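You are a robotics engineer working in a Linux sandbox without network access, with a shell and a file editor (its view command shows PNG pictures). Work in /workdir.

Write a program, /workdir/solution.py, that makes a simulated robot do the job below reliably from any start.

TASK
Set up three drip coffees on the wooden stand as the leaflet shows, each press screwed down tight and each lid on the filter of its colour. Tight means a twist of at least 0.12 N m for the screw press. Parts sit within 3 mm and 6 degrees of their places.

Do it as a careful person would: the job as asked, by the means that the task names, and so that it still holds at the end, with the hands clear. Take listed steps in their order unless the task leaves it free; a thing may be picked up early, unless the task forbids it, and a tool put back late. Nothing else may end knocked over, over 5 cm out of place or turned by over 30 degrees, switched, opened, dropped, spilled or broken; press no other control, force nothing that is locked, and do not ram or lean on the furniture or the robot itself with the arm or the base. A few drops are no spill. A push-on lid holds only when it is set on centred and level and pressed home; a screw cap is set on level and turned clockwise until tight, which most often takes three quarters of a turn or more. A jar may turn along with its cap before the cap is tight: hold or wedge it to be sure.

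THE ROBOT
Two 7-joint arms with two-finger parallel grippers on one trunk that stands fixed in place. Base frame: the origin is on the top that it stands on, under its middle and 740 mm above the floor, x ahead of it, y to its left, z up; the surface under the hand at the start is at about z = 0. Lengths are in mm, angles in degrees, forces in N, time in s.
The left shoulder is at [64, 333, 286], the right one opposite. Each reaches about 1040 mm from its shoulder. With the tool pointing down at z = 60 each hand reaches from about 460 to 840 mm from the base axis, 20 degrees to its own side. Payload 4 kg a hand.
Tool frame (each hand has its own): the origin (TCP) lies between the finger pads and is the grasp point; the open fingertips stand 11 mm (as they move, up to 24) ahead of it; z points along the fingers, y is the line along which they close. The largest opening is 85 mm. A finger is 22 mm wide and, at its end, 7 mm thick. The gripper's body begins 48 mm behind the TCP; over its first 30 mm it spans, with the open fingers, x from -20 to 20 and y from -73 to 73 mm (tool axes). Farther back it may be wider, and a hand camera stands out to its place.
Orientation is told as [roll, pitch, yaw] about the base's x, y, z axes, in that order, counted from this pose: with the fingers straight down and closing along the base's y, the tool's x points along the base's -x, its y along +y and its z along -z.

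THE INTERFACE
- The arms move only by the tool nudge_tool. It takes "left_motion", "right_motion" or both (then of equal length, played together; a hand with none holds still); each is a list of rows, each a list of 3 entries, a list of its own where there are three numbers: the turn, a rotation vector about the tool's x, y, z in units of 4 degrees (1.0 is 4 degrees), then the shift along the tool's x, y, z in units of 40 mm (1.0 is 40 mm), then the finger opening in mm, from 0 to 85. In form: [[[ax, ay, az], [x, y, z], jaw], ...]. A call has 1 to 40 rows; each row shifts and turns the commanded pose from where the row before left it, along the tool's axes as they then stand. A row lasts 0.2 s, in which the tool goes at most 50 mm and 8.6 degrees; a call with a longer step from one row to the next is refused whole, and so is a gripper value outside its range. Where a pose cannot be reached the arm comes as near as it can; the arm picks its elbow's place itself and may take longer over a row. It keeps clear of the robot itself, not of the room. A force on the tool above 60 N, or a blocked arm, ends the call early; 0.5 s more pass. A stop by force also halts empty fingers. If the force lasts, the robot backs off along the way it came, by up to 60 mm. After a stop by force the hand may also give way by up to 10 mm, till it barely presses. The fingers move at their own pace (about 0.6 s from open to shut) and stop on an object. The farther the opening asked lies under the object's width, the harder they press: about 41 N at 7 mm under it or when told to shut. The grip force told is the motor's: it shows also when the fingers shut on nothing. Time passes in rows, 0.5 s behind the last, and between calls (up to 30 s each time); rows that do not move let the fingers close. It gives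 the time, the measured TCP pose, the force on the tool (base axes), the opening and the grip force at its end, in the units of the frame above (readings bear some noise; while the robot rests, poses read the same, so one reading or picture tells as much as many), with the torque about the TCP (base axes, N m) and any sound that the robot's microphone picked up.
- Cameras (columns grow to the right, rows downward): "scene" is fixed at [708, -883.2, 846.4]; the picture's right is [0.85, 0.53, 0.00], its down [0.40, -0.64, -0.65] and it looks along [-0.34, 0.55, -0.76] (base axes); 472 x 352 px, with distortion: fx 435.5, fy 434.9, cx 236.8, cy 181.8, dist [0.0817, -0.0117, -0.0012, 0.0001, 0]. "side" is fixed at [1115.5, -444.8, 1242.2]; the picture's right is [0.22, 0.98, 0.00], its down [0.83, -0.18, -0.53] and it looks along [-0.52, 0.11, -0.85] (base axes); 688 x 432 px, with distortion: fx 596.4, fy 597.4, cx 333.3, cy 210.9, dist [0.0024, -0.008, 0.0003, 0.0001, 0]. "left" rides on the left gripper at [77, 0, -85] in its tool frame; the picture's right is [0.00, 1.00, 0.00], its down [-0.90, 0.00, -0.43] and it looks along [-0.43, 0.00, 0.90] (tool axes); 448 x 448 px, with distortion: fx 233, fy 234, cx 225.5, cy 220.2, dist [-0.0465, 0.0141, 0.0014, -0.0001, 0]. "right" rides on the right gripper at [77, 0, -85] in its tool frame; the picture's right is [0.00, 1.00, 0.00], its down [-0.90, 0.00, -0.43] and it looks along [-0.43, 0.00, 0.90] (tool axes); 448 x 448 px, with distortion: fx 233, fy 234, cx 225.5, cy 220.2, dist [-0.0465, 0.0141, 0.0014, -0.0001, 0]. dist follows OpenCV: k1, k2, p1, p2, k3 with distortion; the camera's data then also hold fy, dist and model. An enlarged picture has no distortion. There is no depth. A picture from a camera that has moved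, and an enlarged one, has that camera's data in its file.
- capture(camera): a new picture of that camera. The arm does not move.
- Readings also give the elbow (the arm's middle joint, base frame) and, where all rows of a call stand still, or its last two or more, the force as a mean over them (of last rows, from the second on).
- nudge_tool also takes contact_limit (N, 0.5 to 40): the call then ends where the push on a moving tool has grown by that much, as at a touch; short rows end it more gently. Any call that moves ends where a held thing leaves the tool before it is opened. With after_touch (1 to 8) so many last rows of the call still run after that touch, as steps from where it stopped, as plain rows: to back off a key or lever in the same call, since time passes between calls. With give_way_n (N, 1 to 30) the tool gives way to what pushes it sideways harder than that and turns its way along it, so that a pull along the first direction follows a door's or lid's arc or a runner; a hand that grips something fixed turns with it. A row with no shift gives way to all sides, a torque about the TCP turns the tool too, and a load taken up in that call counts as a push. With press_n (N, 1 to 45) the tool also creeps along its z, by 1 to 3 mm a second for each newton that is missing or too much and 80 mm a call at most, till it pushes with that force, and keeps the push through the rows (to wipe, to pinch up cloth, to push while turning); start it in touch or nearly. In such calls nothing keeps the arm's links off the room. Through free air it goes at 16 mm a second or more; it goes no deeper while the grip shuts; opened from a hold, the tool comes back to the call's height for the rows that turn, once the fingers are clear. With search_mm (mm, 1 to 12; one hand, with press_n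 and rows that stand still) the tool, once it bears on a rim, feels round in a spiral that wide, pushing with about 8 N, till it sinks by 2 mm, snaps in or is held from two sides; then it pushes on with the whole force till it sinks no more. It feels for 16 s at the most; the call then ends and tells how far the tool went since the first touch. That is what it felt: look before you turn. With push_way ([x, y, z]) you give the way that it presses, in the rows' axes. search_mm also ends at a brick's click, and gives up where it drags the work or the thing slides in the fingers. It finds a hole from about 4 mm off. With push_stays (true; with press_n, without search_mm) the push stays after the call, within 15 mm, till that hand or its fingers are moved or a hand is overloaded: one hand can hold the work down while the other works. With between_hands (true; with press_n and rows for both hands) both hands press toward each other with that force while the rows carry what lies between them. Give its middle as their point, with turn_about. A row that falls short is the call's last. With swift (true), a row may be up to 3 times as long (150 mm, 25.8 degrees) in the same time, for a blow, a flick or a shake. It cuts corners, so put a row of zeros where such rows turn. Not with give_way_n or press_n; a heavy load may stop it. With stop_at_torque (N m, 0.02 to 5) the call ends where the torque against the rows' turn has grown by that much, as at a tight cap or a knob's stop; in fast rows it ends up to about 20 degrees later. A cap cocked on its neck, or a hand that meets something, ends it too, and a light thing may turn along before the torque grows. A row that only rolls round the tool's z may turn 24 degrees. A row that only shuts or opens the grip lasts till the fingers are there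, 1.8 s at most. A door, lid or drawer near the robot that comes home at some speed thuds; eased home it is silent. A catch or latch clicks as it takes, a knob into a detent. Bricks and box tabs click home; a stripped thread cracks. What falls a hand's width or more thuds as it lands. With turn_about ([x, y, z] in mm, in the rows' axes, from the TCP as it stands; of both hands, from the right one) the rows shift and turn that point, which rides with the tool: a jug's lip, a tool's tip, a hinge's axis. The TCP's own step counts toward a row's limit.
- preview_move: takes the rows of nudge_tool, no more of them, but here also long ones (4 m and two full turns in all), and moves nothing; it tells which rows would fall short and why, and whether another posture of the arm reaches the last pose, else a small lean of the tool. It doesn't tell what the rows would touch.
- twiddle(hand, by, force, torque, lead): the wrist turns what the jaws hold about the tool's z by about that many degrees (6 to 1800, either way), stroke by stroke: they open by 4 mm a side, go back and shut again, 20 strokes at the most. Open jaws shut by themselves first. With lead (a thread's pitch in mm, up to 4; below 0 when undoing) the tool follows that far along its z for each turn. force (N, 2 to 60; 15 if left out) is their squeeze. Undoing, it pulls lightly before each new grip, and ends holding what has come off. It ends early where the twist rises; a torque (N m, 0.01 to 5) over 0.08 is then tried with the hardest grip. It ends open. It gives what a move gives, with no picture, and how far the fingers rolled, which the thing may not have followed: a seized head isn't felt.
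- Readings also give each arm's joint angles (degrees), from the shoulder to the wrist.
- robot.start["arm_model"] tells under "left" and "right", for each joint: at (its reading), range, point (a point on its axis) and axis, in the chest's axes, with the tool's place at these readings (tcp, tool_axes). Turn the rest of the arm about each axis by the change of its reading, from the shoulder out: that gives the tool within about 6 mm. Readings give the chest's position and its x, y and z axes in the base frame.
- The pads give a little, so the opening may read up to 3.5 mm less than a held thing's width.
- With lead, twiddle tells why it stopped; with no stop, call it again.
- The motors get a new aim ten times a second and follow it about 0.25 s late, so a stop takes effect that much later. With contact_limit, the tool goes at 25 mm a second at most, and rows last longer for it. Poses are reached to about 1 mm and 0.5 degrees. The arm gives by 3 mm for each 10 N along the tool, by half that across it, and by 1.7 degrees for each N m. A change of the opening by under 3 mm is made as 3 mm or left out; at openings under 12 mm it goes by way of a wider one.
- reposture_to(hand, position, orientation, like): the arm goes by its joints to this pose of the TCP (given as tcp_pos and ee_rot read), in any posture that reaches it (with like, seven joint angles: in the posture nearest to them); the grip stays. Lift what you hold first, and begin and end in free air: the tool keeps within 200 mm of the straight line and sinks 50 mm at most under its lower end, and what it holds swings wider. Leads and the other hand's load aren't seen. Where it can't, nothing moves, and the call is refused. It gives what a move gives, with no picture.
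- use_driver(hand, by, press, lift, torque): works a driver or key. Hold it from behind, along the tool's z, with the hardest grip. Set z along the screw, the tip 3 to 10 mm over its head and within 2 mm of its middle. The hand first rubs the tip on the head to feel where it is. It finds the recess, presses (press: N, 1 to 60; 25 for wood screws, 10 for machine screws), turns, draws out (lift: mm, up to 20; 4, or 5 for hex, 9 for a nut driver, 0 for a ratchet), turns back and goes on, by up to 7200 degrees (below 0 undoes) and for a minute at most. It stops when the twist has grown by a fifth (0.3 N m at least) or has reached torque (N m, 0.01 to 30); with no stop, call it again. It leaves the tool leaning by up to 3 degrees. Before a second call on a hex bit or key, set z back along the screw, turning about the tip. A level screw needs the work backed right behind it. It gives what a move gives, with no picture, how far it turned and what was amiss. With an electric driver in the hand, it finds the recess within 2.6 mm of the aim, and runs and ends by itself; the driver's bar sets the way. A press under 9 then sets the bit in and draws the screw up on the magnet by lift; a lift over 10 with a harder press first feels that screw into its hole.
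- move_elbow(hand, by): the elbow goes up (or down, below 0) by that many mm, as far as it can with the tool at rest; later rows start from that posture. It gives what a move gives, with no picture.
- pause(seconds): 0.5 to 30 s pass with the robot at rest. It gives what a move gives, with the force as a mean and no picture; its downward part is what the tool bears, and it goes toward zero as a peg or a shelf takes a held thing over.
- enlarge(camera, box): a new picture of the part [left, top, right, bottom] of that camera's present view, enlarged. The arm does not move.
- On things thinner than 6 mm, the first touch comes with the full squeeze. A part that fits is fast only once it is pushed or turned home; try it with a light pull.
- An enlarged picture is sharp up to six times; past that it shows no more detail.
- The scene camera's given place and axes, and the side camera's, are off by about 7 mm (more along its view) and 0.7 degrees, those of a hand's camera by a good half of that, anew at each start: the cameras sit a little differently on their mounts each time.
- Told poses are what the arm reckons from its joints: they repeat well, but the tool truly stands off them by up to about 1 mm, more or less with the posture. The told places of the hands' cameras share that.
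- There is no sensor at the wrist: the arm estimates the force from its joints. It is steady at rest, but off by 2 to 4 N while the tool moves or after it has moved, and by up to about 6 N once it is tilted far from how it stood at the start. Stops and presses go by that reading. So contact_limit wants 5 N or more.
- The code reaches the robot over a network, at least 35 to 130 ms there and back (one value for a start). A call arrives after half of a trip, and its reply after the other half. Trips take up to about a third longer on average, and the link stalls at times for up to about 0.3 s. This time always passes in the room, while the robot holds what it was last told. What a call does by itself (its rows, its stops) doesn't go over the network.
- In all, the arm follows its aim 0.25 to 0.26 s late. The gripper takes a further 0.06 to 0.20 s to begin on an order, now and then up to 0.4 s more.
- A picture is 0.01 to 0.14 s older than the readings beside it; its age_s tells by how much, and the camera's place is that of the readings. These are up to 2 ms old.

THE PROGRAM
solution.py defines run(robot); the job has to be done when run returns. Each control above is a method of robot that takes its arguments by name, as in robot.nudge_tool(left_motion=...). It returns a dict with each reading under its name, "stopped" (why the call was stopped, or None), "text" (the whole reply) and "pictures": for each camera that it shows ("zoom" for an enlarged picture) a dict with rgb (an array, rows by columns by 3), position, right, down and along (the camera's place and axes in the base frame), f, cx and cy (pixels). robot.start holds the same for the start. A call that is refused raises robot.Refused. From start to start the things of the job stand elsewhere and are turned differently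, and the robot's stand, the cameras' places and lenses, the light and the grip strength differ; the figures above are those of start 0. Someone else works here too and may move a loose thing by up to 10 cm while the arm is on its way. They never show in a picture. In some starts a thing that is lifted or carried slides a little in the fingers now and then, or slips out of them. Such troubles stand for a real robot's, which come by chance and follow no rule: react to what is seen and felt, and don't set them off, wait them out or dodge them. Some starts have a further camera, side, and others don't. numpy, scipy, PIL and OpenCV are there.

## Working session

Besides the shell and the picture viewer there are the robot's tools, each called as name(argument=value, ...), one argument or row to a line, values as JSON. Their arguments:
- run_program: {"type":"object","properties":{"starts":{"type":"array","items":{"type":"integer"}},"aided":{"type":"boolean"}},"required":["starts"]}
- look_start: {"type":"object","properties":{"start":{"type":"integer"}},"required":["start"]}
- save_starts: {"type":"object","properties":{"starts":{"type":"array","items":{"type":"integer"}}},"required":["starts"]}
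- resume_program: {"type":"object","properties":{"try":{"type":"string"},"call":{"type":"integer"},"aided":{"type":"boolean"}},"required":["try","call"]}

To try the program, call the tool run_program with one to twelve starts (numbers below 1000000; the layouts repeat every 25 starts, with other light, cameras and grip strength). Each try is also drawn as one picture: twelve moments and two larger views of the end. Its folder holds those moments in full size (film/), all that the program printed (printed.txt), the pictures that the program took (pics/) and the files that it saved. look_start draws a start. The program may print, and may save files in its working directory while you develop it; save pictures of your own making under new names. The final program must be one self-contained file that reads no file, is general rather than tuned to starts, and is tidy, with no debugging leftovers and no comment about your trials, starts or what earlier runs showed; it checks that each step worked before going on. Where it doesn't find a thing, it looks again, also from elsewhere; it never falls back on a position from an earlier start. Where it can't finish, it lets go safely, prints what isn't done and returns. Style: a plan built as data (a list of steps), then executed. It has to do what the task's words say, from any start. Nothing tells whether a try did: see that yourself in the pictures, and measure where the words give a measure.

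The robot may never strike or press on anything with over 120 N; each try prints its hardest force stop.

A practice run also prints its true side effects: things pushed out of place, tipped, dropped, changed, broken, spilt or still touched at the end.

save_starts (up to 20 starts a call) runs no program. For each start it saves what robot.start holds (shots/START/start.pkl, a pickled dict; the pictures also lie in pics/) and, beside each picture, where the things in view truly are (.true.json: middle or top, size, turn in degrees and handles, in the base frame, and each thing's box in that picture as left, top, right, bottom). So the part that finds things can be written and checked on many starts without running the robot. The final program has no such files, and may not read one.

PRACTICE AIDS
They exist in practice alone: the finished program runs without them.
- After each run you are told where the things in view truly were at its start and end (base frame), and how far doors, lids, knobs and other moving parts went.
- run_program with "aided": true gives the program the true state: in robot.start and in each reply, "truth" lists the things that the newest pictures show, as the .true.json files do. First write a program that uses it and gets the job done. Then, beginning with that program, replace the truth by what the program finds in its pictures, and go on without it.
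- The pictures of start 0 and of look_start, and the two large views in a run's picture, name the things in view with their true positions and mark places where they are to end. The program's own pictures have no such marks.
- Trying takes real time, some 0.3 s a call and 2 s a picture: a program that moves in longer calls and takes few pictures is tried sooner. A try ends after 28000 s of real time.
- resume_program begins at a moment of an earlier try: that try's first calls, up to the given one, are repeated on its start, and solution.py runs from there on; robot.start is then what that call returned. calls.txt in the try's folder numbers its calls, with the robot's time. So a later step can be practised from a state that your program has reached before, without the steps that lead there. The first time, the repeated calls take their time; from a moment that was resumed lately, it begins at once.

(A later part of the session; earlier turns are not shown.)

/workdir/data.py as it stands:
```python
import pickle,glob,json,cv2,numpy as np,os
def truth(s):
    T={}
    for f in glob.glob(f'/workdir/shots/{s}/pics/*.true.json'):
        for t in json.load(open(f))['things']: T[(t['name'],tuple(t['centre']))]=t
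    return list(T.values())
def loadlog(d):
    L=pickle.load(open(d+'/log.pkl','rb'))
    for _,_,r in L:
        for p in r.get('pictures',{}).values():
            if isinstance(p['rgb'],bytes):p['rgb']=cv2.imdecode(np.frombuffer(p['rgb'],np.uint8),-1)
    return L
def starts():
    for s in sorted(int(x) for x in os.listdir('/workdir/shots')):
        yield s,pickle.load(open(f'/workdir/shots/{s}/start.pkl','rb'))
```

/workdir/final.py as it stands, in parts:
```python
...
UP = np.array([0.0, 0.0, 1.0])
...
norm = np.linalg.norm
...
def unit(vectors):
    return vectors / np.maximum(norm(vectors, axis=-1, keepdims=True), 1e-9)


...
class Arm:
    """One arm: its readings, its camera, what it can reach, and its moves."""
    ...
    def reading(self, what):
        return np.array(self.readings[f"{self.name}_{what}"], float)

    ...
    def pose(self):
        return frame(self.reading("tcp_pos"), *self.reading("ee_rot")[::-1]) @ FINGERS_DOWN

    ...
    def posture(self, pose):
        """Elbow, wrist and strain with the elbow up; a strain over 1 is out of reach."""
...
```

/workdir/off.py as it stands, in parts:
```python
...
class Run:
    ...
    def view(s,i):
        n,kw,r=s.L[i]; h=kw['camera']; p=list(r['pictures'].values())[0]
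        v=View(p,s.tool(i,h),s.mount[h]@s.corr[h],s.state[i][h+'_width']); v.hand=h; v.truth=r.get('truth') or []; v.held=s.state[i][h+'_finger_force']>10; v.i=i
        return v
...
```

```bash
cd /workdir && sed -n 300,561p src/p2_see.py; cat src/dev_rec.py; cat exp_lay.py; cat ed.py lg.sh
```

```text
    return np.dstack([x, y, np.full(x.shape, height)])


class Layer:
    """A picture laid out on a level plane over the work area."""
    OFFSETS = level_grid(span(60, 2), span(60, 2), 0)
    RADII, DOUBLED = norm(OFFSETS, axis=2), 2 * np.arctan2(OFFSETS[..., 1], OFFSETS[..., 0])

    def __init__(self, view, height):
        points = level_grid(*WORK_AREA, height)
        self.view, self.pixels, self.shown = view, view.project(points), view.shows(points).astype(np.float32)

    def mean_over(self, values, kernel):
        cover = cv2.filter2D(self.shown, -1, abs(kernel) / abs(kernel).sum())
        return cv2.filter2D(values * self.shown, -1, kernel / abs(kernel).sum()) / np.maximum(cover, 0.7)

    def roundness(self, radius):
        """How well the edges run along a circle round each point."""
        field = doubled_angles(cv2.GaussianBlur(sample(self.view.lab, self.pixels), (0, 0), 0.7), 3.0)
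        band = np.exp(-(self.RADII - radius) ** 2 / 2)
        return np.maximum(self.mean_over(field[..., 0], band * np.cos(self.DOUBLED))
                          + self.mean_over(field[..., 1], band * np.sin(self.DOUBLED)), 0) * 2 / np.pi

    def filled(self, mask, inner, outer):
        """How much of a band round each point is of a material."""
        return self.mean_over(sample(self.view.masks[mask], self.pixels), 1.0 * ((self.RADII >= inner) & (self.RADII < outer)))


def peaks(score, least):
    """The cells and places of the work area where a score is highest, the best first."""
    cells = map(tuple, np.argwhere((score > least) & (score == maximum_filter(score, 41))))
    return [(cell, frame((WORK_AREA[0][cell[1]], WORK_AREA[1][cell[0]], 0))) for cell in sorted(cells, key=lambda cell: -score[cell])]


def spot_things(view):
    """All upright parts on the table that a whole picture shows, the plainest first."""
    names, maps = [], []
    for kind, shape in KINDS.items():
        radius, height = shape.rings[0]
        layer = Layer(view, height)
        roundness = layer.roundness(radius)
        if kind == "filter":
            roundness = np.sqrt(roundness * Layer(view, shape.height).roundness(29.0))
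        for colour in ("",) if kind in PALE_KINDS else COLOURS:
            inside = layer.filled(colour or "pale", radius - 12, radius - 2)
            around = layer.filled(colour or "pale", radius + 3, radius + 12)
            names.append((kind, colour))
            maps.append(roundness * np.maximum(inside - 0.6 * around, 0))
    which = np.argmax(maps, axis=0)
    return [Thing(*names[which[cell]], pose) for cell, pose in peaks(np.max(maps, axis=0), 0.15)]


def spot_patches(view, kind, colour):
    """The places on the table where a whole picture shows a lone patch of a part's material."""
    layer, mask = Layer(view, LIES[kind].middle), colour or "pale"
    score = (layer.filled(mask, 0, 16) - layer.filled(mask, 48, 60)) * layer.filled("table", 48, 60)
    return [pose for _, pose in peaks(score, 0.15)]


def find_layout(views, probes):
    """The pose on the table at which probes (mask, weight, level points) agree best with the views, and how well."""
    xs, ys = (axis[::2] for axis in WORK_AREA)
    layers = []
    for mask, weight, points in probes:
        grid = level_grid(xs, ys, points[0][2])
        shown = [view.shows(grid) for view in views]
        votes = sum(seen * (2 * view.look_up(mask, grid) - 1) for view, seen in zip(views, shown))
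        layers.append((weight * votes / (sum(shown) + 0.3)).astype(np.float32))
    best = (-np.inf, None)
    for yaw in range(0, 360, 3):
        score = 0
        for layer, (_, _, points) in zip(layers, probes):
            kernel = np.zeros((141, 141), np.float32)
            cells = np.round(apply(frame(yaw=yaw), points)[:, :2] / 4).astype(int) + 70
            np.add.at(kernel, (cells[:, 1], cells[:, 0]), 1 / len(points))
            score = score + cv2.filter2D(layer, -1, kernel, borderType=cv2.BORDER_CONSTANT)
        row, column = np.unravel_index(score.argmax(), score.shape)
        if score[row, column] > best[0]:
            best = (score[row, column], frame((xs[column], ys[row], 0), yaw))
    return best[1], best[0] / sum(abs(weight) for _, weight, _ in probes)


def find_stand(views):
    x, y = STAND_HALF
    pose, agreement = find_layout(views, [("wood", 1, outline(rectangle(x - 8, y - 8, STAND_TOP))[:, :3]),
                                          ("wood", -1, outline(rectangle(x + 18, y + 18, STAND_TOP / 2))[:, :3])])
    return pose if agreement > 0.62 else None


def fit_stand(view, guess, hiders):
    """The stand's exact pose near a guess; None if it is not there."""
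    edges = visible_edges(view, STAND_EDGES, guess, hiders)
    if len(edges) < 60:
        return None
    rough = best_match(view, edges[::2], grid_of_poses(guess, span(20, 2), span(20, 2), yaw=span(6, 1)), 1.2)
    pose, agreement = fit_edges(view, edges, rough, np.array([20, 20, 0.5, 0.1, 0.1, 5]), (4, 2.5, 2.5))
    return level(pose, 0) if agreement > 0.45 else None


def find_leaflet(views):
    def row(left, right, up):
        return on_leaflet(np.linspace(left, right, 30), up)

    pose, agreement = find_layout(views, [
        ("print", 1, row(0.3, 0.91, 0.17)), ("print", 1, row(0.3, 0.91, 0.245)), ("print", 1, row(-0.33, 0.15, 0.14)),
        ("pale", 1, row(-0.95, 0.95, 0.04)), ("pale", 1, row(0.3, 0.95, 0.33)), ("pale", 1, row(-0.95, -0.4, 0.5)),
        ("table", 1, row(-1, 1, 0) - [0, 14, 0])])
    return pose if agreement > 0.55 else None


def read_colour_order(views, leaflet):
    """The colours from left to right in the leaflet's picture from above."""
    votes = np.zeros((3, 3))
    for place, across in enumerate((0.39, 0.605, 0.825)):
        points = apply(leaflet, on_leaflet(across + span(0.06, 0.01), 0.207 + span(0.04, 0.01)[:, None]))
        for view in views:
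            votes[place] += [np.mean(view.shows(points) * view.look_up(colour, points)) for colour in COLOURS]
    order = [COLOURS[k] for k in votes.argmax(axis=1)]
    return order if len(set(order)) == 3 and votes.max(axis=1).min() > 0.3 else None


# ------------------------------------------------------------------ measuring things

STANDING = np.array([20.0, 20.0, 4.0, 1.5, 1.5, 0.01])
RESTING = np.array([20.0, 20.0, 0.5, 0.3, 0.3, 0.01])
TILTED = np.array([20.0, 20.0, 4.0, 8.0, 8.0, 0.01])
HELD = np.array([20.0, 3.0, 20.0, 3.0, 10.0, 0.01])


def locate(view, kind, poses, slack, hiders=()):
    """Searches the poses for a part and fits it. Gives its pose and the share of its edges that agree."""
    shape, middle = KINDS[kind], poses[len(poses) // 2]

    def edges_at(pose):
        return visible_edges(view, shape.edges, pose, [*hiders, (pose, *shape.core)])

    if len(edges_at(middle)) < 0.25 * len(shape.edges):
        return middle, 0.0
    guesses = middle, best_match(view, edges_at(middle)[::len(shape.rings) // 2 + 1], poses, 0.5)
    return max((fit_edges(view, edges_at(pose), pose, slack) for pose in guesses), key=lambda fit: fit[1])


def dark_dots(view, scale):
    """The pixels of dark dots of the size of a press's holes."""
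    light, size = view.lab[..., 0], 2 * int(1.3 * scale) + 3
    filled = cv2.morphologyEx(light, cv2.MORPH_CLOSE, cv2.getStructuringElement(cv2.MORPH_ELLIPSE, (size, size)))
    _, _, boxes, centres = cv2.connectedComponentsWithStats((filled - light > 0.17 * filled + 3).astype(np.uint8))
    dot = (boxes[:, 2:4].max(axis=1) < 2.2 * scale + 3) & (boxes[:, 2:4].min(axis=1) > 0.5 * scale)
    return np.vstack([centres[dot], [-1e4, -1e4]])


def locate_holes(view, poses, slack, holes=PRESS_HOLES):
    """Searches the poses for a press by the holes in its disc. Gives its pose and how many holes agree."""
    scale = view.scale(poses[len(poses) // 2][:3, 3])
    dots = cKDTree(dark_dots(view, scale))
    off = dots.query(view.project(holes @ np.swapaxes(poses[:, :3, :3], 1, 2) + poses[:, None, :3, 3]))[0] / scale
    pose, move = poses[np.exp(-off ** 2).sum(axis=1).argmax()], np.zeros(6)

    def pixels(six):
        return view.project(apply(pose @ small_move(six), holes))

    for window in (1.5, 0.8, 0.5):
        off, nearest = dots.query(pixels(move))
        near = off < window * scale
        move = least_squares(
            lambda six: np.r_[(pixels(six) - dots.data[nearest])[near].ravel() / scale, 0.2 * six / slack],
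            move, loss="soft_l1", f_scale=0.15, x_scale=slack).x
    return pose @ small_move(move), near.sum()


def find_press(view, pose, depth):
    """A press near a pose, turned in any way; None if no holes show there."""
    poses = grid_of_poses(pose, span(1, 1), span(1, 1), span(depth, 2), span(90, 2))
    pose, holes = locate_holes(view, poses, np.array([5.0, 5.0, depth + 1, 1.0, 1.0, 5.0]))
    return pose if holes >= 12 else None


def find_held(view, kind, pose, turn):
    """A part that may have slid or swung in the fingers, which hold it at this turn; None if it is not there."""
    shape = KINDS[kind]
    if kind == "press":
        pivot = frame((0, 0, shape.height))
        poses = grid_of_poses(pose @ pivot, x=span(8, 1), y=span(1, 1), z=span(12, 1), pitch=span(12, 2)) @ inv(pivot)
        pose, holes = locate_holes(view, poses, HELD, apply(frame(yaw=-turn), PRESS_HOLES))
        return pose if holes >= 12 else None
    edges = visible_edges(view, ring(*shape.rings[0]), pose, [(pose, *shape.core)])
    pose = best_match(view, edges, grid_of_poses(pose, span(12, 1), span(5, 1), span(14, 1)), 0.5)
    pose, pivot = fit_edges(view, edges, pose, STANDING)[0], frame((0, 0, shape.rings[0][1]))
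    poses = grid_of_poses(pose @ pivot, x=span(1.5, 0.5), z=span(3, 0.5), pitch=span(14, 1), roll=span(5, 1)) @ inv(pivot)
    pose, agreement = locate(view, kind, poses, HELD)
    return pose if agreement > 0.5 else None


def ear_turn(view, pose):
    """By how much a filter's black ears are turned from the pose's x axis; a half hidden one is left out."""
    points = apply(pose, np.vstack([ring(radius, EAR_HEIGHT, count=360)[:, :3] for radius in EAR_RADIUS + span(3, 1.5)]))
    shown = (view.shows(points) & ~behind(view, points, pose, *KINDS["filter"].core)).reshape(-1, 360)
    dark, shown = (shown * view.look_up("black", points).reshape(-1, 360)).mean(axis=0), shown.mean(axis=0)
    off = abs(wrap(np.arange(360) - np.arange(360)[:, None]))
    peak = (((off < 9) - 0.5 * ((off > 14) & (off < 24))) @ dark).reshape(2, 180).sum(axis=0).argmax()
    ears = off[[peak, peak + 180]] < 18
    weights = dark * ears[ears @ shown > (ears @ shown).max() - 1].sum(axis=0)
    if weights.sum() < 7:
        raise Trouble("the filter's ears do not show")
    return wrap(peak + weights @ wrap(np.arange(360) - peak, 180) / weights.sum(), 180)


def find_part(view, kind, poses, slack, hiders=()):
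    """A part among the poses, with its x axis along a filter's ears or a press's tab; None if it is not there."""
    pose, agreement = locate(view, kind, poses, slack, hiders)
    if agreement < 0.55 or kind == "lid" and view.look_up("print", apply(pose, ring(18, 19)[:, :3])).mean() < 0.75:
        return None
    if kind == "filter":
        return pose @ frame(yaw=ear_turn(view, pose))
    return find_press(view, pose, 0) if kind == "press" else pose


def find_seated(view, kind, pose):
    """A part that has been set down about here, even if it lies cocked; None if it is not there."""
    if kind == "press":
        return find_press(view, pose, 8)
    upright = grid_of_poses(pose, span(6, 1), span(6, 1), span(4, 2))
    cocked = grid_of_poses(shifted(pose, 4 * UP), span(6, 1.5), span(6, 1.5), span(4, 2), span(90, 30), span(12, 4))
    found = find_part(view, kind, upright, TILTED)
    return find_part(view, kind, cocked, TILTED) if found is None else found


def find_fallen(view, kind, colour, place):
    """A part that lies on its side near a place, from a picture taken straight above; None if there is none."""
    lie, half = LIES[kind], KINDS[kind].height / 2
    lying = frame((0, 0, lie.middle), pitch=lie.tilt) @ frame((0, 0, -half))
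    edges = np.c_[apply(lying, lie.edges[:, :3]), lie.edges[:, 3:] @ lying[:3, :3].T]
    pose = best_match(view, edges[::2], grid_of_poses(place, span(42, 3), span(42, 3), yaw=range(0, 360, 6)), 1.5)
    pose = best_match(view, edges, grid_of_poses(pose, span(4, 1), span(4, 1), yaw=span(8, 2)), 0.6)
    pose, agreement = fit_edges(view, edges, pose, np.array([20.0, 20.0, 2.0, 0.5, 3.0, 10.0]))
    inside = view.look_up(colour or "pale", apply(pose @ lying, [(0, 0, height) for height in range(10, 22)])).mean()
    around = view.look_up("table", apply(pose, ring(2 * lie.middle, 0)[:, :3])).mean()
    return pose @ lying if agreement > 0.45 and abs(pose[2, 3]) < 7 and inside > 0.4 and around > 0.3 else None


def identify(view, spot):
    """The part that an enlarged picture shows at a spotted place, or None."""
    eye, seen = view.pose[:3, 3], apply(spot.pose, [0, 0, KINDS[spot.kind].rings[0][1]])
    for kind in (spot.kind,) if spot.colour else ("press", "glass"):
        place = eye + (seen - eye) * (eye[2] - KINDS[kind].rings[0][1]) / (eye[2] - seen[2])
        pose = find_part(view, kind, grid_of_poses(frame(place * [1, 1, 0]), span(7, 1), span(7, 1), span(12, 4)), STANDING)
        if pose is not None:
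            return Thing(kind, spot.colour, level(pose, 0))
    return None


def solve_mounting(sightings, part):
    """The camera's error on its mount, from (view, edges found) of one upright part; also the misfit left."""
    def misfits(values):
        correction, pose = small_move(values[:6]), shifted(part, (*values[6:], 0))
        return np.concatenate([misfit(view, view.pose @ correction, pose, found) for view, found in sightings]
                              + [values[:6] / [8, 8, 8, 0.8, 0.8, 0.8]])

    fit = least_squares(misfits, np.zeros(8), loss="soft_l1", f_scale=0.2)
    return small_move(fit.x[:6]), np.percentile(abs(fit.fun), 75)




# ---- dev recorder
import pickle as _pk, builtins as _bi, time as _tm
class _Rec:
    def __init__(s,robot):
        s._r=robot;s.start=robot.start;s.Refused=robot.Refused;s.log=[('start',{},robot.start)];s.f=open('lines.txt','w');s.n=0;s.truth=None
    def note(s,*a): _bi.print(*a,file=s.f,flush=True)
    def __getattr__(s,name):
        def f(**kw):
            r=getattr(s._r,name)(**kw);s.n+=1
            s.log.append((name,kw,{k:v for k,v in r.items() if k!='truth' or name in('capture','enlarge')}))
            if name in('capture','enlarge'): s.truth=r.get('truth')
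            h='left' if 'left_motion' in kw or kw.get('hand')=='left' else 'right'
            opt={k:v for k,v in kw.items() if 'motion' not in k}
            if h+'_tcp_pos' in r and name not in('capture','enlarge','preview_move'):
                ex={k:v for k,v in r.items() if not k.startswith(('left','right','chest','stopped ')) and k not in('t','text','pictures','truth','arm_model') and v is not None}
                s.note(s.n,name[:5],h[0],len(kw.get(h+'_motion',[])),opt or '','t',r['t'],r[h+'_tcp_pos'],r[h+'_ee_rot'],'F',r[h+'_ft_force'],'Tz',r[h+'_wrist_torque'][2],'w',r[h+'_width'],r[h+'_finger_force'],'q',[round(v) for v in r[h+'_joint angles']][2::2],str(ex)[:170] if ex else '')
            elif name!='preview_move' or 'fall short' in r['text']: s.note(s.n,name,opt,r['text'][:200].replace('\n',' ') if name=='preview_move' else '')
            return r
        return f
    def save(s):
        for _,_,r in s.log:
            r['pictures']={k:dict(p,rgb=cv2.imencode('.png',p['rgb'])[1].tobytes()) for k,p in r.get('pictures',{}).items()}
        _pk.dump(s.log,open('log.pkl','wb'))
_run=run
def _pose(p): return f"[{p[0,3]:.1f},{p[1,3]:.1f},{p[2,3]:.1f}] yaw {yaw_of(p):.0f} tilt {tilt_of(p):.1f}"
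def _instrument(rec):
    G=globals()
    def tru(p,kind):
        T=[t for t in rec.truth or [] if t['name'].endswith(kind) and norm(np.array(t['centre'][:2])-p[:2,3])<30]
        return ''.join(f" TRUE {t['centre'][:2]} z{t['foot_top_z'][0]} yaw {t['yaw']} tilt {t['tilt']}" for t in T)
    def wrapf(owner,name,show,before=None):
        f=owner[name] if isinstance(owner,dict) else getattr(owner,name)
        def g(*a,**k):
            if before: rec.note('##',name,before(a))
            r=f(*a,**k)
            if show: rec.note('  #',name,show(a,r))
            return r
        owner.__setitem__(name,g) if isinstance(owner,dict) else setattr(owner,name,g)
    wrapf(G,'locate',lambda a,r:f"{a[1]} {_pose(r[0])} agree {r[1]:.2f}"+tru(r[0],a[1]))
    wrapf(G,'locate_holes',lambda a,r:_pose(r[0])+f" n {r[1]}"+tru(r[0],'press'))
    wrapf(G,'identify',lambda a,r:f"spot {a[1]} {a[1].pose[:2,3]} -> {r}")
    wrapf(G,'ear_turn',lambda a,r:f"{wrap(yaw_of(a[1])+r,180):.1f}"+tru(a[1],'filter'))
    wrapf(G,'solve_mounting',lambda a,r:f"{r[0][:3,3].round(2)} {turn_between(np.eye(4),r[0]).round(2)} misfit {r[1]:.3f}")
    wrapf(Job,'choose',lambda a,r:f"{r[0].name} {r[1].thing} {_pose(r[1].thing.pose)} w {r[1].grip.width} polar {r[0].polar(r[1].grasp).round()}")
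    wrapf(G,'find_fallen',lambda a,r:f"{a[1]} at {a[3][:2,3]} "+('None' if r is None else _pose(r@frame((0,0,KINDS[a[1]].height/2)))+tru(r@frame((0,0,KINDS[a[1]].height/2)),a[1])))
    wrapf(Job,'choose_turn',lambda a,r:f"{r[0].name} {r[1].thing} polar {r[0].polar(r[1].grasp).round()} -> {r[0].polar(r[2]@r[1].hold).round()} {_pose(r[2])}")
    wrapf(Job,'measure_seat',lambda a,r:_pose(r))
    wrapf(Job,'measure_load',lambda a,r:'hold '+str(a[1].load.hold[:3,3].round(1)))
    wrapf(Job,'shows_label',lambda a,r:f"{_pose(a[2])} {r}")
    wrapf(Driver,'tighten',None,lambda a:np.mean(a[0].idle+[0]).round(3))
    wrapf(G,'fit_stand',lambda a,r:None if r is None else _pose(r)+tru(r,'stand'))
    wrapf(Driver,'align',None,lambda a:a[1])
    at=G['attempt']
    def attempt(robot,action,*a):
        rec.note('###',action.__name__,a[1:] if a and isinstance(a[0],Job) else '','cpu',round(_tm.process_time()))
        r=at(robot,action,*a)
        if r: rec.note('### TROUBLE',r.args[0])
        return r
    G['attempt']=attempt
def run(robot):
    rec=_Rec(robot);_instrument(rec)
    try: _run(rec)
    finally: rec.save()

# ---- experiment: lay parts down, forget them, find them, stand them up
import random
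def lay(job, kind, tilt):
    things=[t for t in job.room.things if t.kind==kind and not t.fallen and not getattr(t,'laid',0)]
    side=kind in('glass','filter'); grip=SIDE_GRIPS[kind] if side else GRIPS[kind][0]
    best=[]; random.shuffle(things)
    for thing in things:
      for arm in job.arms.values():
        for p in ((-45,45,-55,55) if side else (-29,29)):
            hold=grip.hold(p)
            turns=[(job.ease(arm,Load(thing,grip,hold,turn).grasp,Load(thing,grip,hold,turn),[thing],45),turn) for turn in GRIPS[kind][0].turns]
            turns=[t for t in turns if t[0] is not None]
            if not turns: continue
            e,turn=max(turns); load=Load(thing,grip,hold,turn)
            for yaw in range(0,360,30):
                z=LIES[kind].middle+(3 if side else 35)
                goal=frame((*thing.pose[:2,3],z),yaw,-np.sign(p)*tilt)@frame((0,0,-KINDS[kind].height/2))@hold
                g=job.ease(arm,goal,load,[thing],45)
                if g is not None: best.append((e+g+random.uniform(0,25),arm,load,goal))
      if best: break
    if not best: print('cannot lay',kind); return
    _,arm,load,goal=max(best,key=lambda b:b[0]); thing=load.thing
    arm.jaw=OPEN
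    job.visit(arm,[arm.over(thing.pose[:3,3]+170*UP,t) for t in (0,45,-45)])
    thing.pose=level(same_way(job.measure(arm,thing,12)[1],thing.pose),0)
    arm.jaw=grip.opening
    job.travel(arm,shifted(load.grasp,65*UP)); job.lift(arm,load)
    job.travel(arm,shifted(goal,40*UP)); arm.feel(goal,5)
    arm.set_jaw(OPEN); arm.load=None
    arm.move(shifted(arm.aim,80*UP))
    job.todo=(thing,arm.pose[:3,3])
def again(job,kind):
    if job.todo is None: return
    thing,place=job.todo
    if job.missing(): job.search(place)
    fallen=[t for t in job.room.things if t.fallen]
    print(kind,'missing',job.missing(),'fallen',[(str(t),t.body[0][:2,3].round()) for t in fallen])
    for t in fallen:
        job.stand_up(t); t.laid=1
        arm=job.camera_over(t.pose[:3,3]+170*UP); t.pose=level(job.measure(arm,t,12)[1],0)
        print('  stood up')
    job.todo=None
Job.todo=None
PLAN=PLAN[:3]+[st for i,a in enumerate([('glass',86),('filter',100),('press',88),('lid',112)]*2) for st in (('lay '+a[0],i,lay,a),('again '+a[0],i,again,a[:1]))]
TRIES=3
def sub(f,a,b,n=1):
    f='/workdir/src/'+{'1':'p1_head','2':'p2_see','3':'p3_arm','4':'p4_job','d':'dev_rec'}[str(f)]+'.py'
    s=open(f).read(); assert s.count(a)>=1,(f,a); assert n==0 or s.count(a)==n,(s.count(a),a); open(f,'w').write(s.replace(a,b))
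#!/bin/sh
# lg.sh run from to [width]: log lines between call numbers
awk -v a=$2 -v b=$3 '$1+0>0{n=$1+0} n>=a && n<=b' runs/$1/lines.txt | grep -v "capture\|enlarge" | sed "s/{'stopped.*/STOP/; s/ q \[.*\]//; s/{'contact_limit': 7}/feel/; s/, /,/g" | cut -c1-${4:-140}
```

```bash
cd /workdir && ls runs | tail -30 | tr '\n' ' '; for r in runs/026*; do echo $r; grep "###\|choose_turn\|find_fallen" $r/lines.txt | cut -c1-170 | head -60; done | head -120
```

```text
018_start6 019_start6 020_start6 021_start3 021_start6 022_start1 022_start3 022_start6 023_start1 023_start3 023_start6 024_start0 024_start10 024_start11 024_start12 024_start2 024_start26 024_start28 024_start4 024_start5 024_start7 024_start8 024_start9 025_start2 025_start26 025_start8 026_start2 026_start26 026_start6 026_start8 runs/026_start2
### survey () cpu 1
### calibrate ('left',) cpu 16
### calibrate ('right',) cpu 18
### lay ('glass', 86) cpu 20
### TROUBLE the left arm has no room to look from
### recover  cpu 21
### lay ('glass', 86) cpu 21
### again ('glass',) cpu 22
  # find_fallen glass at [ 716. -392.] None
  # find_fallen glass at [506. -40.] [482.9,-24.4,27.8] yaw 151 tilt 85.3 TRUE [484.0, -25.0] z-14.0 yaw 71.0 tilt 86
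  # choose_turn right glass polar [ 52. 484.  33. -83.  25.   0.] -> [ 64. 341.  57. 116. -60.   0.] [482.9,-24.4,0.0] yaw 0 tilt 0.0
### lay ('filter', 100) cpu 29
### again ('filter',) cpu 30
### TROUBLE the filter's ears do not show
### recover  cpu 32
### again ('filter',) cpu 34
### lay ('press', 88) cpu 34
### again ('press',) cpu 35
  # find_fallen press at [ 704. -446.] [704.8,-438.8,13.9] yaw 83 tilt 116.0 TRUE [704.0, -438.0] z-19.0 yaw 173.0 tilt 116
  # choose_turn right press polar [-24. 684.  34. 107.  36.  -0.] -> [-30. 613.  26. -90. -45.  -0.] [704.8,-438.8,16.1] yaw 60 tilt 35.0
### lay ('lid', 112) cpu 40
### again ('lid',) cpu 40
### lay ('glass', 86) cpu 40
### TROUBLE the left arm finds no clear way
### recover  cpu 44
### lay ('glass', 86) cpu 44
### TROUBLE the left arm finds no clear way
### recover  cpu 47
### lay ('glass', 86) cpu 47
### TROUBLE the left arm finds no clear way
### recover  cpu 50
### put_back  cpu 50
### lay ('filter', 100) cpu 50
### again ('filter',) cpu 51
  # find_fallen filter at [130.  36.] None
  # find_fallen filter at [106.  72.] None
  # find_fallen filter at [162.  32.] [135.0,38.3,38.5] yaw 173 tilt 104.4 TRUE [134.0, 38.0] z-30.0 yaw -109.0 tilt 105
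  # choose_turn right red filter polar [ 49. 449.  46. -56. -44.  -0.] -> [ 54. 418.  43.  96.  36.   0.] [150.4,98.1,11.4] yaw -30 tilt 24.0
### TROUBLE the fingers did not get the red filter
### recover  cpu 94
  # find_fallen filter at [134.  46.] None
  # find_fallen lid at [ 546. -330.] None
  # find_fallen filter at [120.  74.] None
  # find_fallen filter at [ 784. -218.] None
  # find_fallen filter at [ 768. -164.] None
### again ('filter',) cpu 144
  # find_fallen filter at [132.  44.] None
  # find_fallen lid at [ 548. -330.] None
  # find_fallen filter at [118.  78.] None
  # find_fallen filter at [ 786. -220.] None
### lay ('press', 88) cpu 194
### again ('press',) cpu 194
### lay ('lid', 112) cpu 194
### again ('lid',) cpu 195
### clear_hands  cpu 195
runs/026_start26
### survey () cpu 1
### calibrate ('left',) cpu 15
### calibrate ('right',) cpu 18
### lay ('glass', 86) cpu 21
### again ('glass',) cpu 22
  # find_fallen glass at [394.  98.] [417.2,81.2,27.2] yaw -31 tilt 85.3 TRUE [416.0, 82.0] z-9.0 yaw -149.0 tilt 86
  # choose_turn right glass polar [ 35. 591.  32. -65. -25.   0.] -> [  71.  683.   57. -131.   60.    0.] [417.2,81.2,0.0] yaw 120 tilt 0.0
### lay ('filter', 100) cpu 26
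### again ('filter',) cpu 27
  # find_fallen filter at [ 124. -178.] None
  # find_fallen filter at [ 482. -434.] None
  # find_fallen filter at [ 454. -414.] None
### lay ('press', 88) cpu 63
### TROUBLE the left arm has no room to look from
### recover  cpu 63
  # find_fallen filter at [ 124. -178.] None
  # find_fallen filter at [ 484. -436.] None
  # find_fallen filter at [ 452. -416.] None
### lay ('press', 88) cpu 95
### again ('press',) cpu 95
  # find_fallen press at [ 308. -644.] None
  # find_fallen press at [ 522. -188.] [526.0,-193.4,19.5] yaw 90 tilt 111.3 TRUE [526.0, -195.0] z-14.0 yaw 90.0 tilt 109
  # find_fallen filter at [ 480. -440.] None
  # find_fallen press at [500.  88.] None
  # find_fallen filter at [ 110. -188.] None
  # find_fallen filter at [ 186. -186.] None
  # find_fallen press at [-100. -254.] None
  # find_fallen press at [ 150. -500.] None
  # find_fallen lid at [ 712. -246.] None
  # find_fallen filter at [ 132. -164.] None
  # find_fallen press at [ 432. -780.] None
  # find_fallen press at [ 240. -604.] None
  # find_fallen press at [ 314. -678.] None
  # find_fallen press at [386. 336.] None
  # find_fallen filter at [ 454. -412.] None
  # find_fallen press at [390. 208.] [416.5,204.2,41.2] yaw 127 tilt 106.4
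  # find_fallen filter at [ 510. -448.] None
### TROUBLE no hand can stand the press up
### recover  cpu 180
  # find_fallen filter at [ 126. -176.] None
  # find_fallen filter at [ 480. -436.] None
  # find_fallen filter at [ 454. -418.] None
### again ('press',) cpu 212
  # find_fallen filter at [ 482. -440.] None
  # find_fallen filter at [ 110. -188.] None
  # find_fallen filter at [ 132. -162.] None
  # find_fallen filter at [ 458. -412.] None
### TROUBLE no hand can stand the press up
### recover  cpu 255
  # find_fallen filter at [ 124. -178.] None
  # find_fallen filter at [ 482. -436.] None
  # find_fallen filter at [ 456. -418.] None
### again ('press',) cpu 285
  # find_fallen filter at [ 480. -440.] None
  # find_fallen filter at [ 108. -188.] None
  # find_fallen lid at [ 712. -248.] None
  # find_fallen filter at [ 132. -164.] None
  # find_fallen filter at [ 454. -414.] None
### TROUBLE no hand can stand the press up
### recover  cpu 327
runs/026_start6
### survey () cpu 1
### calibrate ('left',) cpu 16
```

```bash
cd /workdir && grep -n -B14 "ears do not show" runs/026_start2/lines.txt | cut -c1-200; cat tmp/pic.py; cat off.py
```

```text
185-127 nudge l 1  t 238.9 [268.9, -287.7, 139.8] [0.1, 29.5, 72.3] F [1.7, 0.1, 0.9] Tz -0.09 w 85.3 0.1 q [-107, -88, 175] {'heard': 'thud'}
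186-128 nudge l 3  t 239.6 [269.1, -287.3, 162.3] [0.1, 29.5, 72.3] F [0.9, 0.4, 0.1] Tz -0.07 w 85.3 0.1 q [-112, -87, 175] 
187-### again ('filter',) cpu 30
188-129 move_ l 0 {'hand': 'left', 'by': 300} t 240.6 [269.3, -287.1, 162.3] [0.1, 29.5, 72.4] F [0.1, 0.1, -0.6] Tz 0.0 w 85.3 0.1 q [-108, -90, 175] 
189-131 nudge l 23  t 244.2 [441.7, -16.9, 160.9] [-0.1, 17.5, 116.9] F [-0.2, 0.3, -0.2] Tz 0.0 w 85.3 0.0 q [-107, -94, 141] {'stopped': 'stopped in row 11 (left hand): the arm was blocked (upper ar
190-132 move_ l 0 {'hand': 'left', 'by': 300} t 247.3 [442.0, -16.9, 161.0] [0.0, 17.6, 116.9] F [0.2, 1.1, 1.8] Tz -0.06 w 85.3 0.0 q [-49, -145, 174] {'hardest press of base, trunk or arm so far': '
191-134 nudge l 17  t 251.4 [349.6, 330.0, 369.7] [0.1, 0.1, -180.0] F [1.3, -0.2, -0.1] Tz -0.13 w 85.3 0.0 q [-109, -155, 145] {'hardest press of base, trunk or arm so far': '53 N', 'stops so far': 
192-136 nudge r 19  t 255.9 [227.7, -221.7, 281.8] [0.1, -0.2, 121.9] F [2.2, 1.5, 0.0] Tz -0.03 w 85.3 0.1 q [-27, -7, -78] {'hardest press of base, trunk or arm so far': '53 N', 'stops so far': 1}
193-137 capture {'camera': 'right'} 
194-138 enlarge {'camera': 'right', 'box': [132, 302, 206, 376]} 
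195-  # locate lid [129.1,171.8,-6.5] yaw -0 tilt 0.1 agree 0.39
196-  # identify spot red lid [132. 164.] -> None
197-139 enlarge {'camera': 'right', 'box': [229, 0, 349, 120]} 
198-  # locate filter [232.0,-365.5,0.9] yaw 0 tilt 0.2 agree 0.97 TRUE [232.0, -365.0] z0.0 yaw -66.0 tilt 0
199:### TROUBLE the filter's ears do not show
import sys; sys.path.insert(0,'/workdir')
from data import *
d=sys.argv[1]; L=loadlog('runs/'+d); ims=[]
for i in sys.argv[2:]:
    n,kw,r=L[int(i)]; im=list(r['pictures'].values())[0]['rgb'][...,::-1].copy(); cv2.putText(im,i,(4,18),0,.6,(0,0,255),2); ims.append(im)
while len(ims)%3: ims.append(ims[0]*0)
cv2.imwrite('/workdir/tmp/o.png',np.vstack([np.hstack(ims[k:k+3]) for k in range(0,len(ims),3)]))
"""offline helpers: views of a logged run with truth"""
import sys,re,glob; sys.path.insert(0,'/workdir')
from final import *
from data import loadlog
def kind_of(name):
    for k in('lid','press','glass','filter'):
        if name.endswith(k): return k
def true_pose(t):
    k=kind_of(t['name']); return frame((*t['centre'][:2],t['centre'][2]-{'glass':42.6,'filter':30,'press':23,'lid':17}[k] if t['tilt'] else t['foot_top_z'][0]),t['yaw'])
class Run:
    def __init__(s,d):
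        s.d=d=d if d.startswith('runs/') else 'runs/'+d; s.L=loadlog(d); st=s.L[0][2]; s.state=[]; rd=dict(st)
        for n,kw,r in s.L: rd={**rd,**{k:v for k,v in r.items() if k.startswith(('left','right'))}}; s.state.append(rd)
        s.mount={h:inv(s.tool(0,h))@camera_pose(st['pictures'][h]) for h in('left','right')}
        s.corr={h:np.eye(4) for h in s.mount}; h=None
        for l in open(d+'/lines.txt'):
            m=re.match(r"### calibrate \('(\w+)",l)
            if m: h=m[1]
            if 'solve_mounting' in l:
                v=[float(x) for x in re.findall(r'-?\d+\.\d*',l)]; s.corr[h]=small_move(np.array(v[:6]))
    def tool(s,i,h): r=s.state[i]; return frame(r[h+'_tcp_pos'],*r[h+'_ee_rot'][::-1])@FINGERS_DOWN
    def view(s,i):
        n,kw,r=s.L[i]; h=kw['camera']; p=list(r['pictures'].values())[0]
        v=View(p,s.tool(i,h),s.mount[h]@s.corr[h],s.state[i][h+'_width']); v.hand=h; v.truth=r.get('truth') or []; v.held=s.state[i][h+'_finger_force']>10; v.i=i
        return v
    def zooms(s): return [i for i,(n,_,_) in enumerate(s.L) if n=='enlarge']
def draw(view,sets,k=2):
    im=cv2.resize(view.rgb[...,::-1],None,fx=k,fy=k,interpolation=cv2.INTER_CUBIC).copy()
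    for pts,col in sets:
        for p in (view.project(pts)+.5)*k-.5: cv2.circle(im,tuple(np.round(p*8).astype(int).tolist()),8,col,-1,cv2.LINE_AA,3)
    cv2.putText(im,str(getattr(view,'i','')),(4,18),0,.6,(0,0,255),2)
    return im
def sheet(ims,cols=3,f='/workdir/tmp/o.png'):
    ims=list(ims)
    while len(ims)%cols: ims.append(ims[0]*0)
    cv2.imwrite(f,np.vstack([np.hstack(ims[k:k+cols]) for k in range(0,len(ims),cols)]))
```

```bash
cd /workdir && python3 tmp/pic.py 026_start2 137 139; grep -n "^12[0-9] \|^13[0-4] " runs/026_start2/lines.txt | cut -c1-420; python3 -c "
from data import *
L=loadlog('runs/026_start2')
print(L[131][2]['text'][:900])
for i in range(120,135):
    r=L[i][2]
    if 'left_joint angles' in r: print(i,L[i][0],r['left_joint angles'],r['left_elbow'])
"
```

```text
179:120 nudge l 4  t 219.9 [150.7, -195.8, 78.0] [-0.4, -45.2, -82.3] F [2.1, 2.7, -0.8] Tz -0.36 w 59.9 30.0 q [35, -150, -36] 
180:121 move_ l 0 {'hand': 'left', 'by': 300} t 221.8 [150.5, -196.2, 77.5] [-0.4, -45.2, -82.3] F [1.4, 3.5, -0.2] Tz -0.25 w 59.9 30.1 q [6, -170, -8] 
181:123 nudge l 40  t 230.9 [261.4, -126.4, 164.6] [0.0, 5.0, 139.0] F [-0.1, 1.0, -1.4] Tz -0.08 w 59.9 29.8 q [-86, -113, 103] 
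182:124 nudge l 40  t 235.6 [268.9, -300.6, 165.2] [-0.5, 29.3, 73.1] F [0.0, 2.2, -0.5] Tz 0.12 w 59.9 29.9 q [-107, -89, 175] 
183:125 nudge l 3  t 236.7 [272.3, -289.6, 141.2] [-0.4, 29.3, 73.1] F [1.3, 0.3, 0.4] Tz -0.02 w 59.9 30.0 q [-106, -88, 174] 
184:126 nudge l 35 {'contact_limit': 7} t 237.7 [268.9, -287.7, 139.7] [0.1, 29.5, 72.3] F [1.6, 0.1, 0.1] Tz -0.09 w 59.9 30.1 q [-107, -88, 175] 
185:127 nudge l 1  t 238.9 [268.9, -287.7, 139.8] [0.1, 29.5, 72.3] F [1.7, 0.1, 0.9] Tz -0.09 w 85.3 0.1 q [-107, -88, 175] {'heard': 'thud'}
186:128 nudge l 3  t 239.6 [269.1, -287.3, 162.3] [0.1, 29.5, 72.3] F [0.9, 0.4, 0.1] Tz -0.07 w 85.3 0.1 q [-112, -87, 175] 
188:129 move_ l 0 {'hand': 'left', 'by': 300} t 240.6 [269.3, -287.1, 162.3] [0.1, 29.5, 72.4] F [0.1, 0.1, -0.6] Tz 0.0 w 85.3 0.1 q [-108, -90, 175] 
189:131 nudge l 23  t 244.2 [441.7, -16.9, 160.9] [-0.1, 17.5, 116.9] F [-0.2, 0.3, -0.2] Tz 0.0 w 85.3 0.0 q [-107, -94, 141] {'stopped': 'stopped in row 11 (left hand): the arm was blocked (upper arm on something outside); the commanded pose is now the measured one', 'the left upper arm leant o
190:132 move_ l 0 {'hand': 'left', 'by': 300} t 247.3 [442.0, -16.9, 161.0] [0.0, 17.6, 116.9] F [0.2, 1.1, 1.8] Tz -0.06 w 85.3 0.0 q [-49, -145, 174] {'hardest press of base, trunk or arm so far': '53 N', 'stops so far': 1}
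191:134 nudge l 17  t 251.4 [349.6, 330.0, 369.7] [0.1, 0.1, -180.0] F [1.3, -0.2, -0.1] Tz -0.13 w 85.3 0.0 q [-109, -155, 145] {'hardest press of base, trunk or arm so far': '53 N', 'stops so far': 1}
t: 244.2
left_tcp_pos: [441.7, -16.9, 160.9]
left_ee_rot: [-0.1, 17.5, 116.9]
left_ft_force: [-0.2, 0.3, -0.2]
left_wrist_torque: [-0.05, -0.22, 0.0]
left_width: 85.3
left_finger_force: 0.0
left_joint angles: [-2.4, 78.8, -107.2, 102.2, -93.7, -90.6, 141.2]
left_elbow: [471.1, 361.2, 374.1]
right_tcp_pos: [160.1, -602.5, 370.9]
right_ee_rot: [0.0, -0.2, 110.2]
right_ft_force: [1.7, 1.3, 0.1]
right_wrist_torque: [-0.1, 0.25, -0.09]
right_width: 85.3
right_finger_force: 0.0
right_joint angles: [-39.4, -4.3, 28.3, 98.4, 2.1, 85.5, -2.3]
right_elbow: [34.0, -316.9, 706.0]
left joints allow a turn about the tool's z of: [30.0, -360.0]
the left upper arm leant on something, up to 63 N
chest position: [0.0, 0.1, 285.8]
chest axes: [[1.0, 0.0, 0.0], [0.0, 1.0, 0.0], [0.0, 0.0, 1.0]]
hardest press of base, trunk or arm so far: 53 N
stops so far: 1
stopped in row 11 (left hand): the arm was blocke
120 nudge_tool [103.7, 44.5, 35.3, 132.9, -149.9, 44.7, -36.5] [-4.0, 38.9, 583.0]
121 move_elbow [82.8, 40.2, 6.1, 132.1, -169.9, 37.8, -7.9] [99.1, 60.9, 607.0]
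123 nudge_tool [28.0, 61.8, -86.2, 91.8, -113.3, -84.7, 102.8] [390.0, 167.1, 489.8]
124 nudge_tool [31.9, 84.5, -107.3, 79.0, -89.2, -78.8, 174.9] [422.0, 121.1, 332.0]
125 nudge_tool [29.8, 86.4, -105.7, 82.3, -88.1, -76.9, 174.0] [430.9, 133.0, 318.1]
126 nudge_tool [29.9, 87.5, -107.0, 82.5, -87.8, -77.8, 175.0] [431.2, 133.1, 310.1]
127 nudge_tool [29.9, 87.5, -107.0, 82.5, -87.8, -77.8, 175.0] [431.2, 133.1, 310.1]
128 nudge_tool [31.1, 87.7, -111.8, 81.3, -86.6, -82.4, 175.3] [427.1, 125.1, 309.0]
129 move_elbow [30.0, 85.1, -107.6, 81.3, -90.0, -78.7, 175.3] [428.9, 132.0, 328.1]
131 nudge_tool [-2.4, 78.8, -107.2, 102.2, -93.7, -90.6, 141.2] [471.1, 361.2, 374.1]
132 move_elbow [5.9, 36.4, -48.8, 102.4, -145.2, -38.9, 173.5] [305.1, 312.0, 628.0]
134 nudge_tool [-75.4, 27.0, -108.9, 96.8, -154.6, -92.2, 145.4] [94.1, 513.1, 663.1]
```

View /workdir/tmp/o.png

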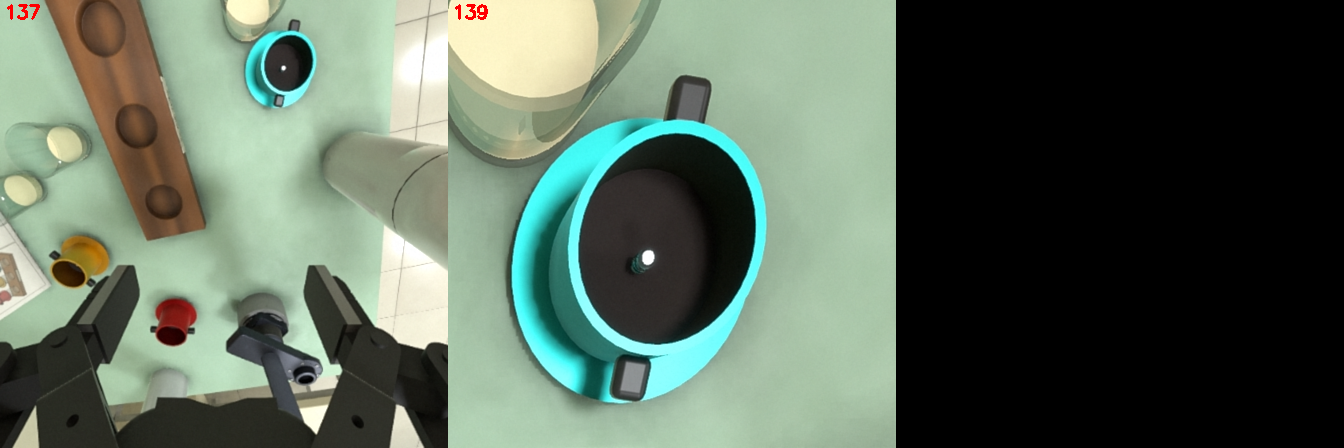

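```bash
cd /workdir && cat > tmp/elb.py <<'E'
import sys; sys.path.insert(0,'/workdir')
from off import *
class R: pass
for d in sys.argv[1:]:
    run=Run(d); rob=R(); rob.start=run.L[0][2]; rd=dict(rob.start); arms={h:Arm(rob,h,rd) for h in('left','right')}
    out={h:[] for h in arms}
    for i,(n,kw,r) in enumerate(run.L):
        rd.update(run.state[i])
        for h,a in arms.items():
            e,w,s=a.posture(a.pose); way=unit(w-a.shoulder); side=unit(np.cross(UP,way)); f=unit(w-e); z=a.pose[:3,2]
            roll=np.degrees(np.arctan2(side@z,np.cross(side,f)@z))
            q=a.reading('joint angles'); out[h].append([norm(a.reading('elbow')-e),roll,q[2],q[4],q[5],q[6],i])
    for h in arms:
        o=np.array(out[h]); k=o[:,0].argmax()
        print(d[5:],h,'dev max %.0f at %d p90 %.0f'%(o[k,0],k,np.percentile(o[:,0],90)),'roll %.0f'%abs(o[:,1]).max(),'q3 %.0f q5 %.0f q6 %.0f..%.0f q7 %.0f'%(abs(o[:,2]).max(),abs(o[:,3]).max(),o[:,4].min(),o[:,4].max(),abs(o[:,5]).max()))
E
python3 tmp/elb.py runs/024_* runs/026_*; grep -l "leant" runs/*/lines.txt
python3 - <<'E'
import sys; sys.path.insert(0,'/workdir')
from off import *
v=Run('026_start2').view(139)
print(v.rgb[100,240],v.rgb[378,183],v.rgb[300,400],v.masks['black'][100,240],v.masks['black'][378,183],v.masks['table'][300,400])
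print(Run('026_start2').L[0][2]['arm_model']['left']['range'])
E
```

```text
024_start0 left dev max 126 at 81 p90 18 roll 0 q3 60 q5 38 q6 35..86 q7 130
024_start0 right dev max 393 at 362 p90 364 roll 13 q3 107 q5 64 q6 24..95 q7 144
024_start10 left dev max 69 at 92 p90 42 roll 15 q3 49 q5 22 q6 30..91 q7 138
024_start10 right dev max 394 at 516 p90 358 roll 1 q3 107 q5 65 q6 26..95 q7 152
024_start11 left dev max 54 at 0 p90 28 roll 24 q3 35 q5 16 q6 35..89 q7 124
024_start11 right dev max 394 at 591 p90 358 roll 19 q3 107 q5 64 q6 28..96 q7 144
024_start12 left dev max 136 at 77 p90 29 roll 25 q3 64 q5 29 q6 33..93 q7 129
024_start12 right dev max 401 at 477 p90 359 roll 1 q3 108 q5 64 q6 22..95 q7 149
024_start2 left dev max 96 at 90 p90 58 roll 7 q3 55 q5 30 q6 37..91 q7 127
024_start2 right dev max 378 at 312 p90 334 roll 21 q3 173 q5 64 q6 31..100 q7 148
024_start26 left dev max 311 at 54 p90 72 roll 11 q3 61 q5 36 q6 33..104 q7 126
024_start26 right dev max 400 at 400 p90 369 roll 6 q3 109 q5 63 q6 28..104 q7 144
024_start28 left dev max 302 at 74 p90 69 roll 1 q3 65 q5 35 q6 37..103 q7 141
024_start28 right dev max 404 at 595 p90 366 roll 9 q3 109 q5 61 q6 30..97 q7 154
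024_start4 left dev max 106 at 201 p90 52 roll 0 q3 56 q5 35 q6 36..86 q7 131
024_start4 right dev max 357 at 960 p90 300 roll 10 q3 107 q5 53 q6 30..96 q7 141
024_start5 left dev max 88 at 30 p90 31 roll 12 q3 43 q5 21 q6 36..87 q7 141
024_start5 right dev max 383 at 316 p90 295 roll 1 q3 107 q5 63 q6 24..90 q7 167
024_start7 left dev max 184 at 211 p90 53 roll 20 q3 142 q5 42 q6 21..96 q7 135
024_start7 right dev max 400 at 526 p90 369 roll 1 q3 108 q5 64 q6 30..95 q7 140
024_start8 left dev max 81 at 48 p90 31 roll 4 q3 42 q5 23 q6 45..91 q7 140
024_start8 right dev max 392 at 483 p90 364 roll 10 q3 107 q5 62 q6 26..93 q7 141
024_start9 left dev max 105 at 87 p90 43 roll 1 q3 48 q5 31 q6 40..97 q7 141
024_start9 right dev max 356 at 1059 p90 276 roll 5 q3 107 q5 53 q6 34..109 q7 144
026_start2 left dev max 485 at 538 p90 214 roll 175 q3 135 q5 175 q6 -118..86 q7 175
026_start2 right dev max 283 at 403 p90 108 roll 117 q3 151 q5 117 q6 29..103 q7 145
026_start26 left dev max 253 at 144 p90 91 roll 115 q3 69 q5 115 q6 34..98 q7 138
026_start26 right dev max 252 at 1662 p90 78 roll 72 q3 155 q5 80 q6 9..105 q7 142
026_start6 left dev max 192 at 84 p90 81 roll 112 q3 59 q5 112 q6 28..96 q7 128
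026_start6 right dev max 262 at 265 p90 116 roll 57 q3 74 q5 56 q6 17..111 q7 148
026_start8 left dev max 147 at 73 p90 52 roll 62 q3 63 q5 74 q6 46..92 q7 140
026_start8 right dev max 194 at 403 p90 77 roll 81 q3 65 q5 87 q6 18..104 q7 141
runs/026_start2/lines.txt
[102 102 102] [142 146 147] [170 196 169] 1.0 0.0 1.0
[[-175.0, 175.0], [-126.0, 126.0], [-175.0, 175.0], [2.0, 145.0], [-175.0, 175.0], [-117.0, 117.0], [-175.0, 175.0]]
```

```bash
cd /workdir && python3 - <<'E'
import sys; sys.path.insert(0,'/workdir')
from off import *
for d,rng in(('024_start0',range(255,372,4)),):
  r=Run(d)
  for i in rng:
    s=r.state[i]; print(i,r.L[i][0][:5],np.round(s['right_tcp_pos']),round(s['right_ee_rot'][2]),np.round(s['right_elbow']),np.round(s['right_joint angles']))
E
```

```text
255 nudge [ 106. -141.  103.] -74 [ 122. -201.  682.] [ 67.  20. -22. 136.  18.  42.   2.]
259 previ [ 358. -300.  166.] -165 [ 137. -308.  699.] [ 20.  11.  17. 125.  -5.  45.  15.]
263 nudge [ 442. -277.  149.] -165 [ 265. -263.  647.] [20. 30. 16. 99. -6. 64. 13.]
267 nudge [ 442. -276.  180.] -165 [ 249. -268.  657.] [20. 28. 16. 97. -5. 69. 13.]
271 nudge [ 536. -441.  176.] -139 [ 277. -364.  645.] [-7. 31.  9. 89. -6. 60. 59.]
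275 nudge [ 536. -441.  101.] -138 [ 314. -368.  619.] [-7. 38.  9. 95. -8. 49. 61.]
279 nudge [ 536. -441.   56.] -138 [ 336. -374.  600.] [-8. 42.  8. 97. -8. 42. 62.]
283 nudge [ 228. -166.  231.] -135 [  36. -350.  705.] [ 30.  -4. -12. 126.  -1.  59.   3.]
287 enlar [ 290. -103.  231.] -135 [ 111. -304.  703.] [ 32.   8. -14. 113.   2.  59.  -2.]
291 nudge [ 290. -104.  214.] -135 [ 119. -299.  701.] [ 32.   9. -14. 116.   3.  55.  -3.]
295 nudge [ 291. -103.  229.] -136 [ 112. -304.  703.] [ 32.   8. -14. 114.   2.  58.  -2.]
299 nudge [ 291. -104.  193.] -135 [ 132. -291.  699.] [ 32.  12. -14. 118.   4.  51.  -3.]
303 nudge [ 291. -103.  172.] 133 [ 127. -265.  696.] [ 47.  13.   3. 120.  -1.  47. -91.]
307 nudge [ 290. -104.  173.] -48 [ 372. -398.  560.] [-10.  50. -94. 119.  53.  75.  28.]
311 nudge [ 290. -105.  192.] 132 [ 163. -322.  694.] [   8.   15.  -43.  118.   12.   52. -105.]
315 nudge [ 292. -102.  172.] -54 [ 388. -392.  542.] [ -9.  53. -96. 118.  55.  78.  18.]
319 nudge [ 290. -104.  192.] -48 [ 408. -394.  515.] [  -8.   58. -104.  116.   55.   87.   21.]
323 nudge [ 292. -102.  172.] -145 [ 296. -378.  631.] [ -9.  36. -78. 118.  41.  61. -54.]
327 nudge [ 292. -103.  171.] -47 [ 431. -383.  478.] [  -6.   64. -105.  118.   60.   90.   17.]
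331 nudge [ 291. -103.  171.] 132 [ 220. -339.  675.] [  -0.   23.  -57.  119.   25.   51. -119.]
335 nudge [ 291. -104.  171.] -48 [ 416. -389.  503.] [  -7.   60. -102.  118.   58.   85.   20.]
339 nudge [ 291. -103.  192.] 133 [ 188. -337.  687.] [   0.   18.  -54.  117.   19.   53. -112.]
343 nudge [ 291. -103.  170.] -54 [ 392. -393.  537.] [ -9.  54. -97. 119.  56.  79.  17.]
347 nudge [ 292. -103.  190.] -48 [ 422. -388.  493.] [  -7.   61. -106.  116.   57.   90.   19.]
351 nudge [ 291. -103.  170.] -144 [ 316. -384.  615.] [-10.  39. -82. 119.  44.  64. -58.]
355 nudge [ 291. -104.  170.] -48 [ 422. -390.  492.] [  -7.   62. -103.  119.   59.   87.   18.]
359 nudge [ 292. -102.  170.] 132 [ 214. -334.  678.] [   2.   22.  -55.  119.   24.   50. -118.]
363 nudge [ 292. -104.  169.] -48 [ 432. -385.  476.] [  -6.   64. -105.  118.   60.   90.   17.]
367 nudge [ 291. -104.  190.] 132 [ 203. -345.  681.] [  -3.   21.  -60.  117.   22.   54. -116.]
371 nudge [ 292. -103.  168.] -54 [ 412. -392.  509.] [  -8.   59. -100.  119.   58.   83.   14.]
```

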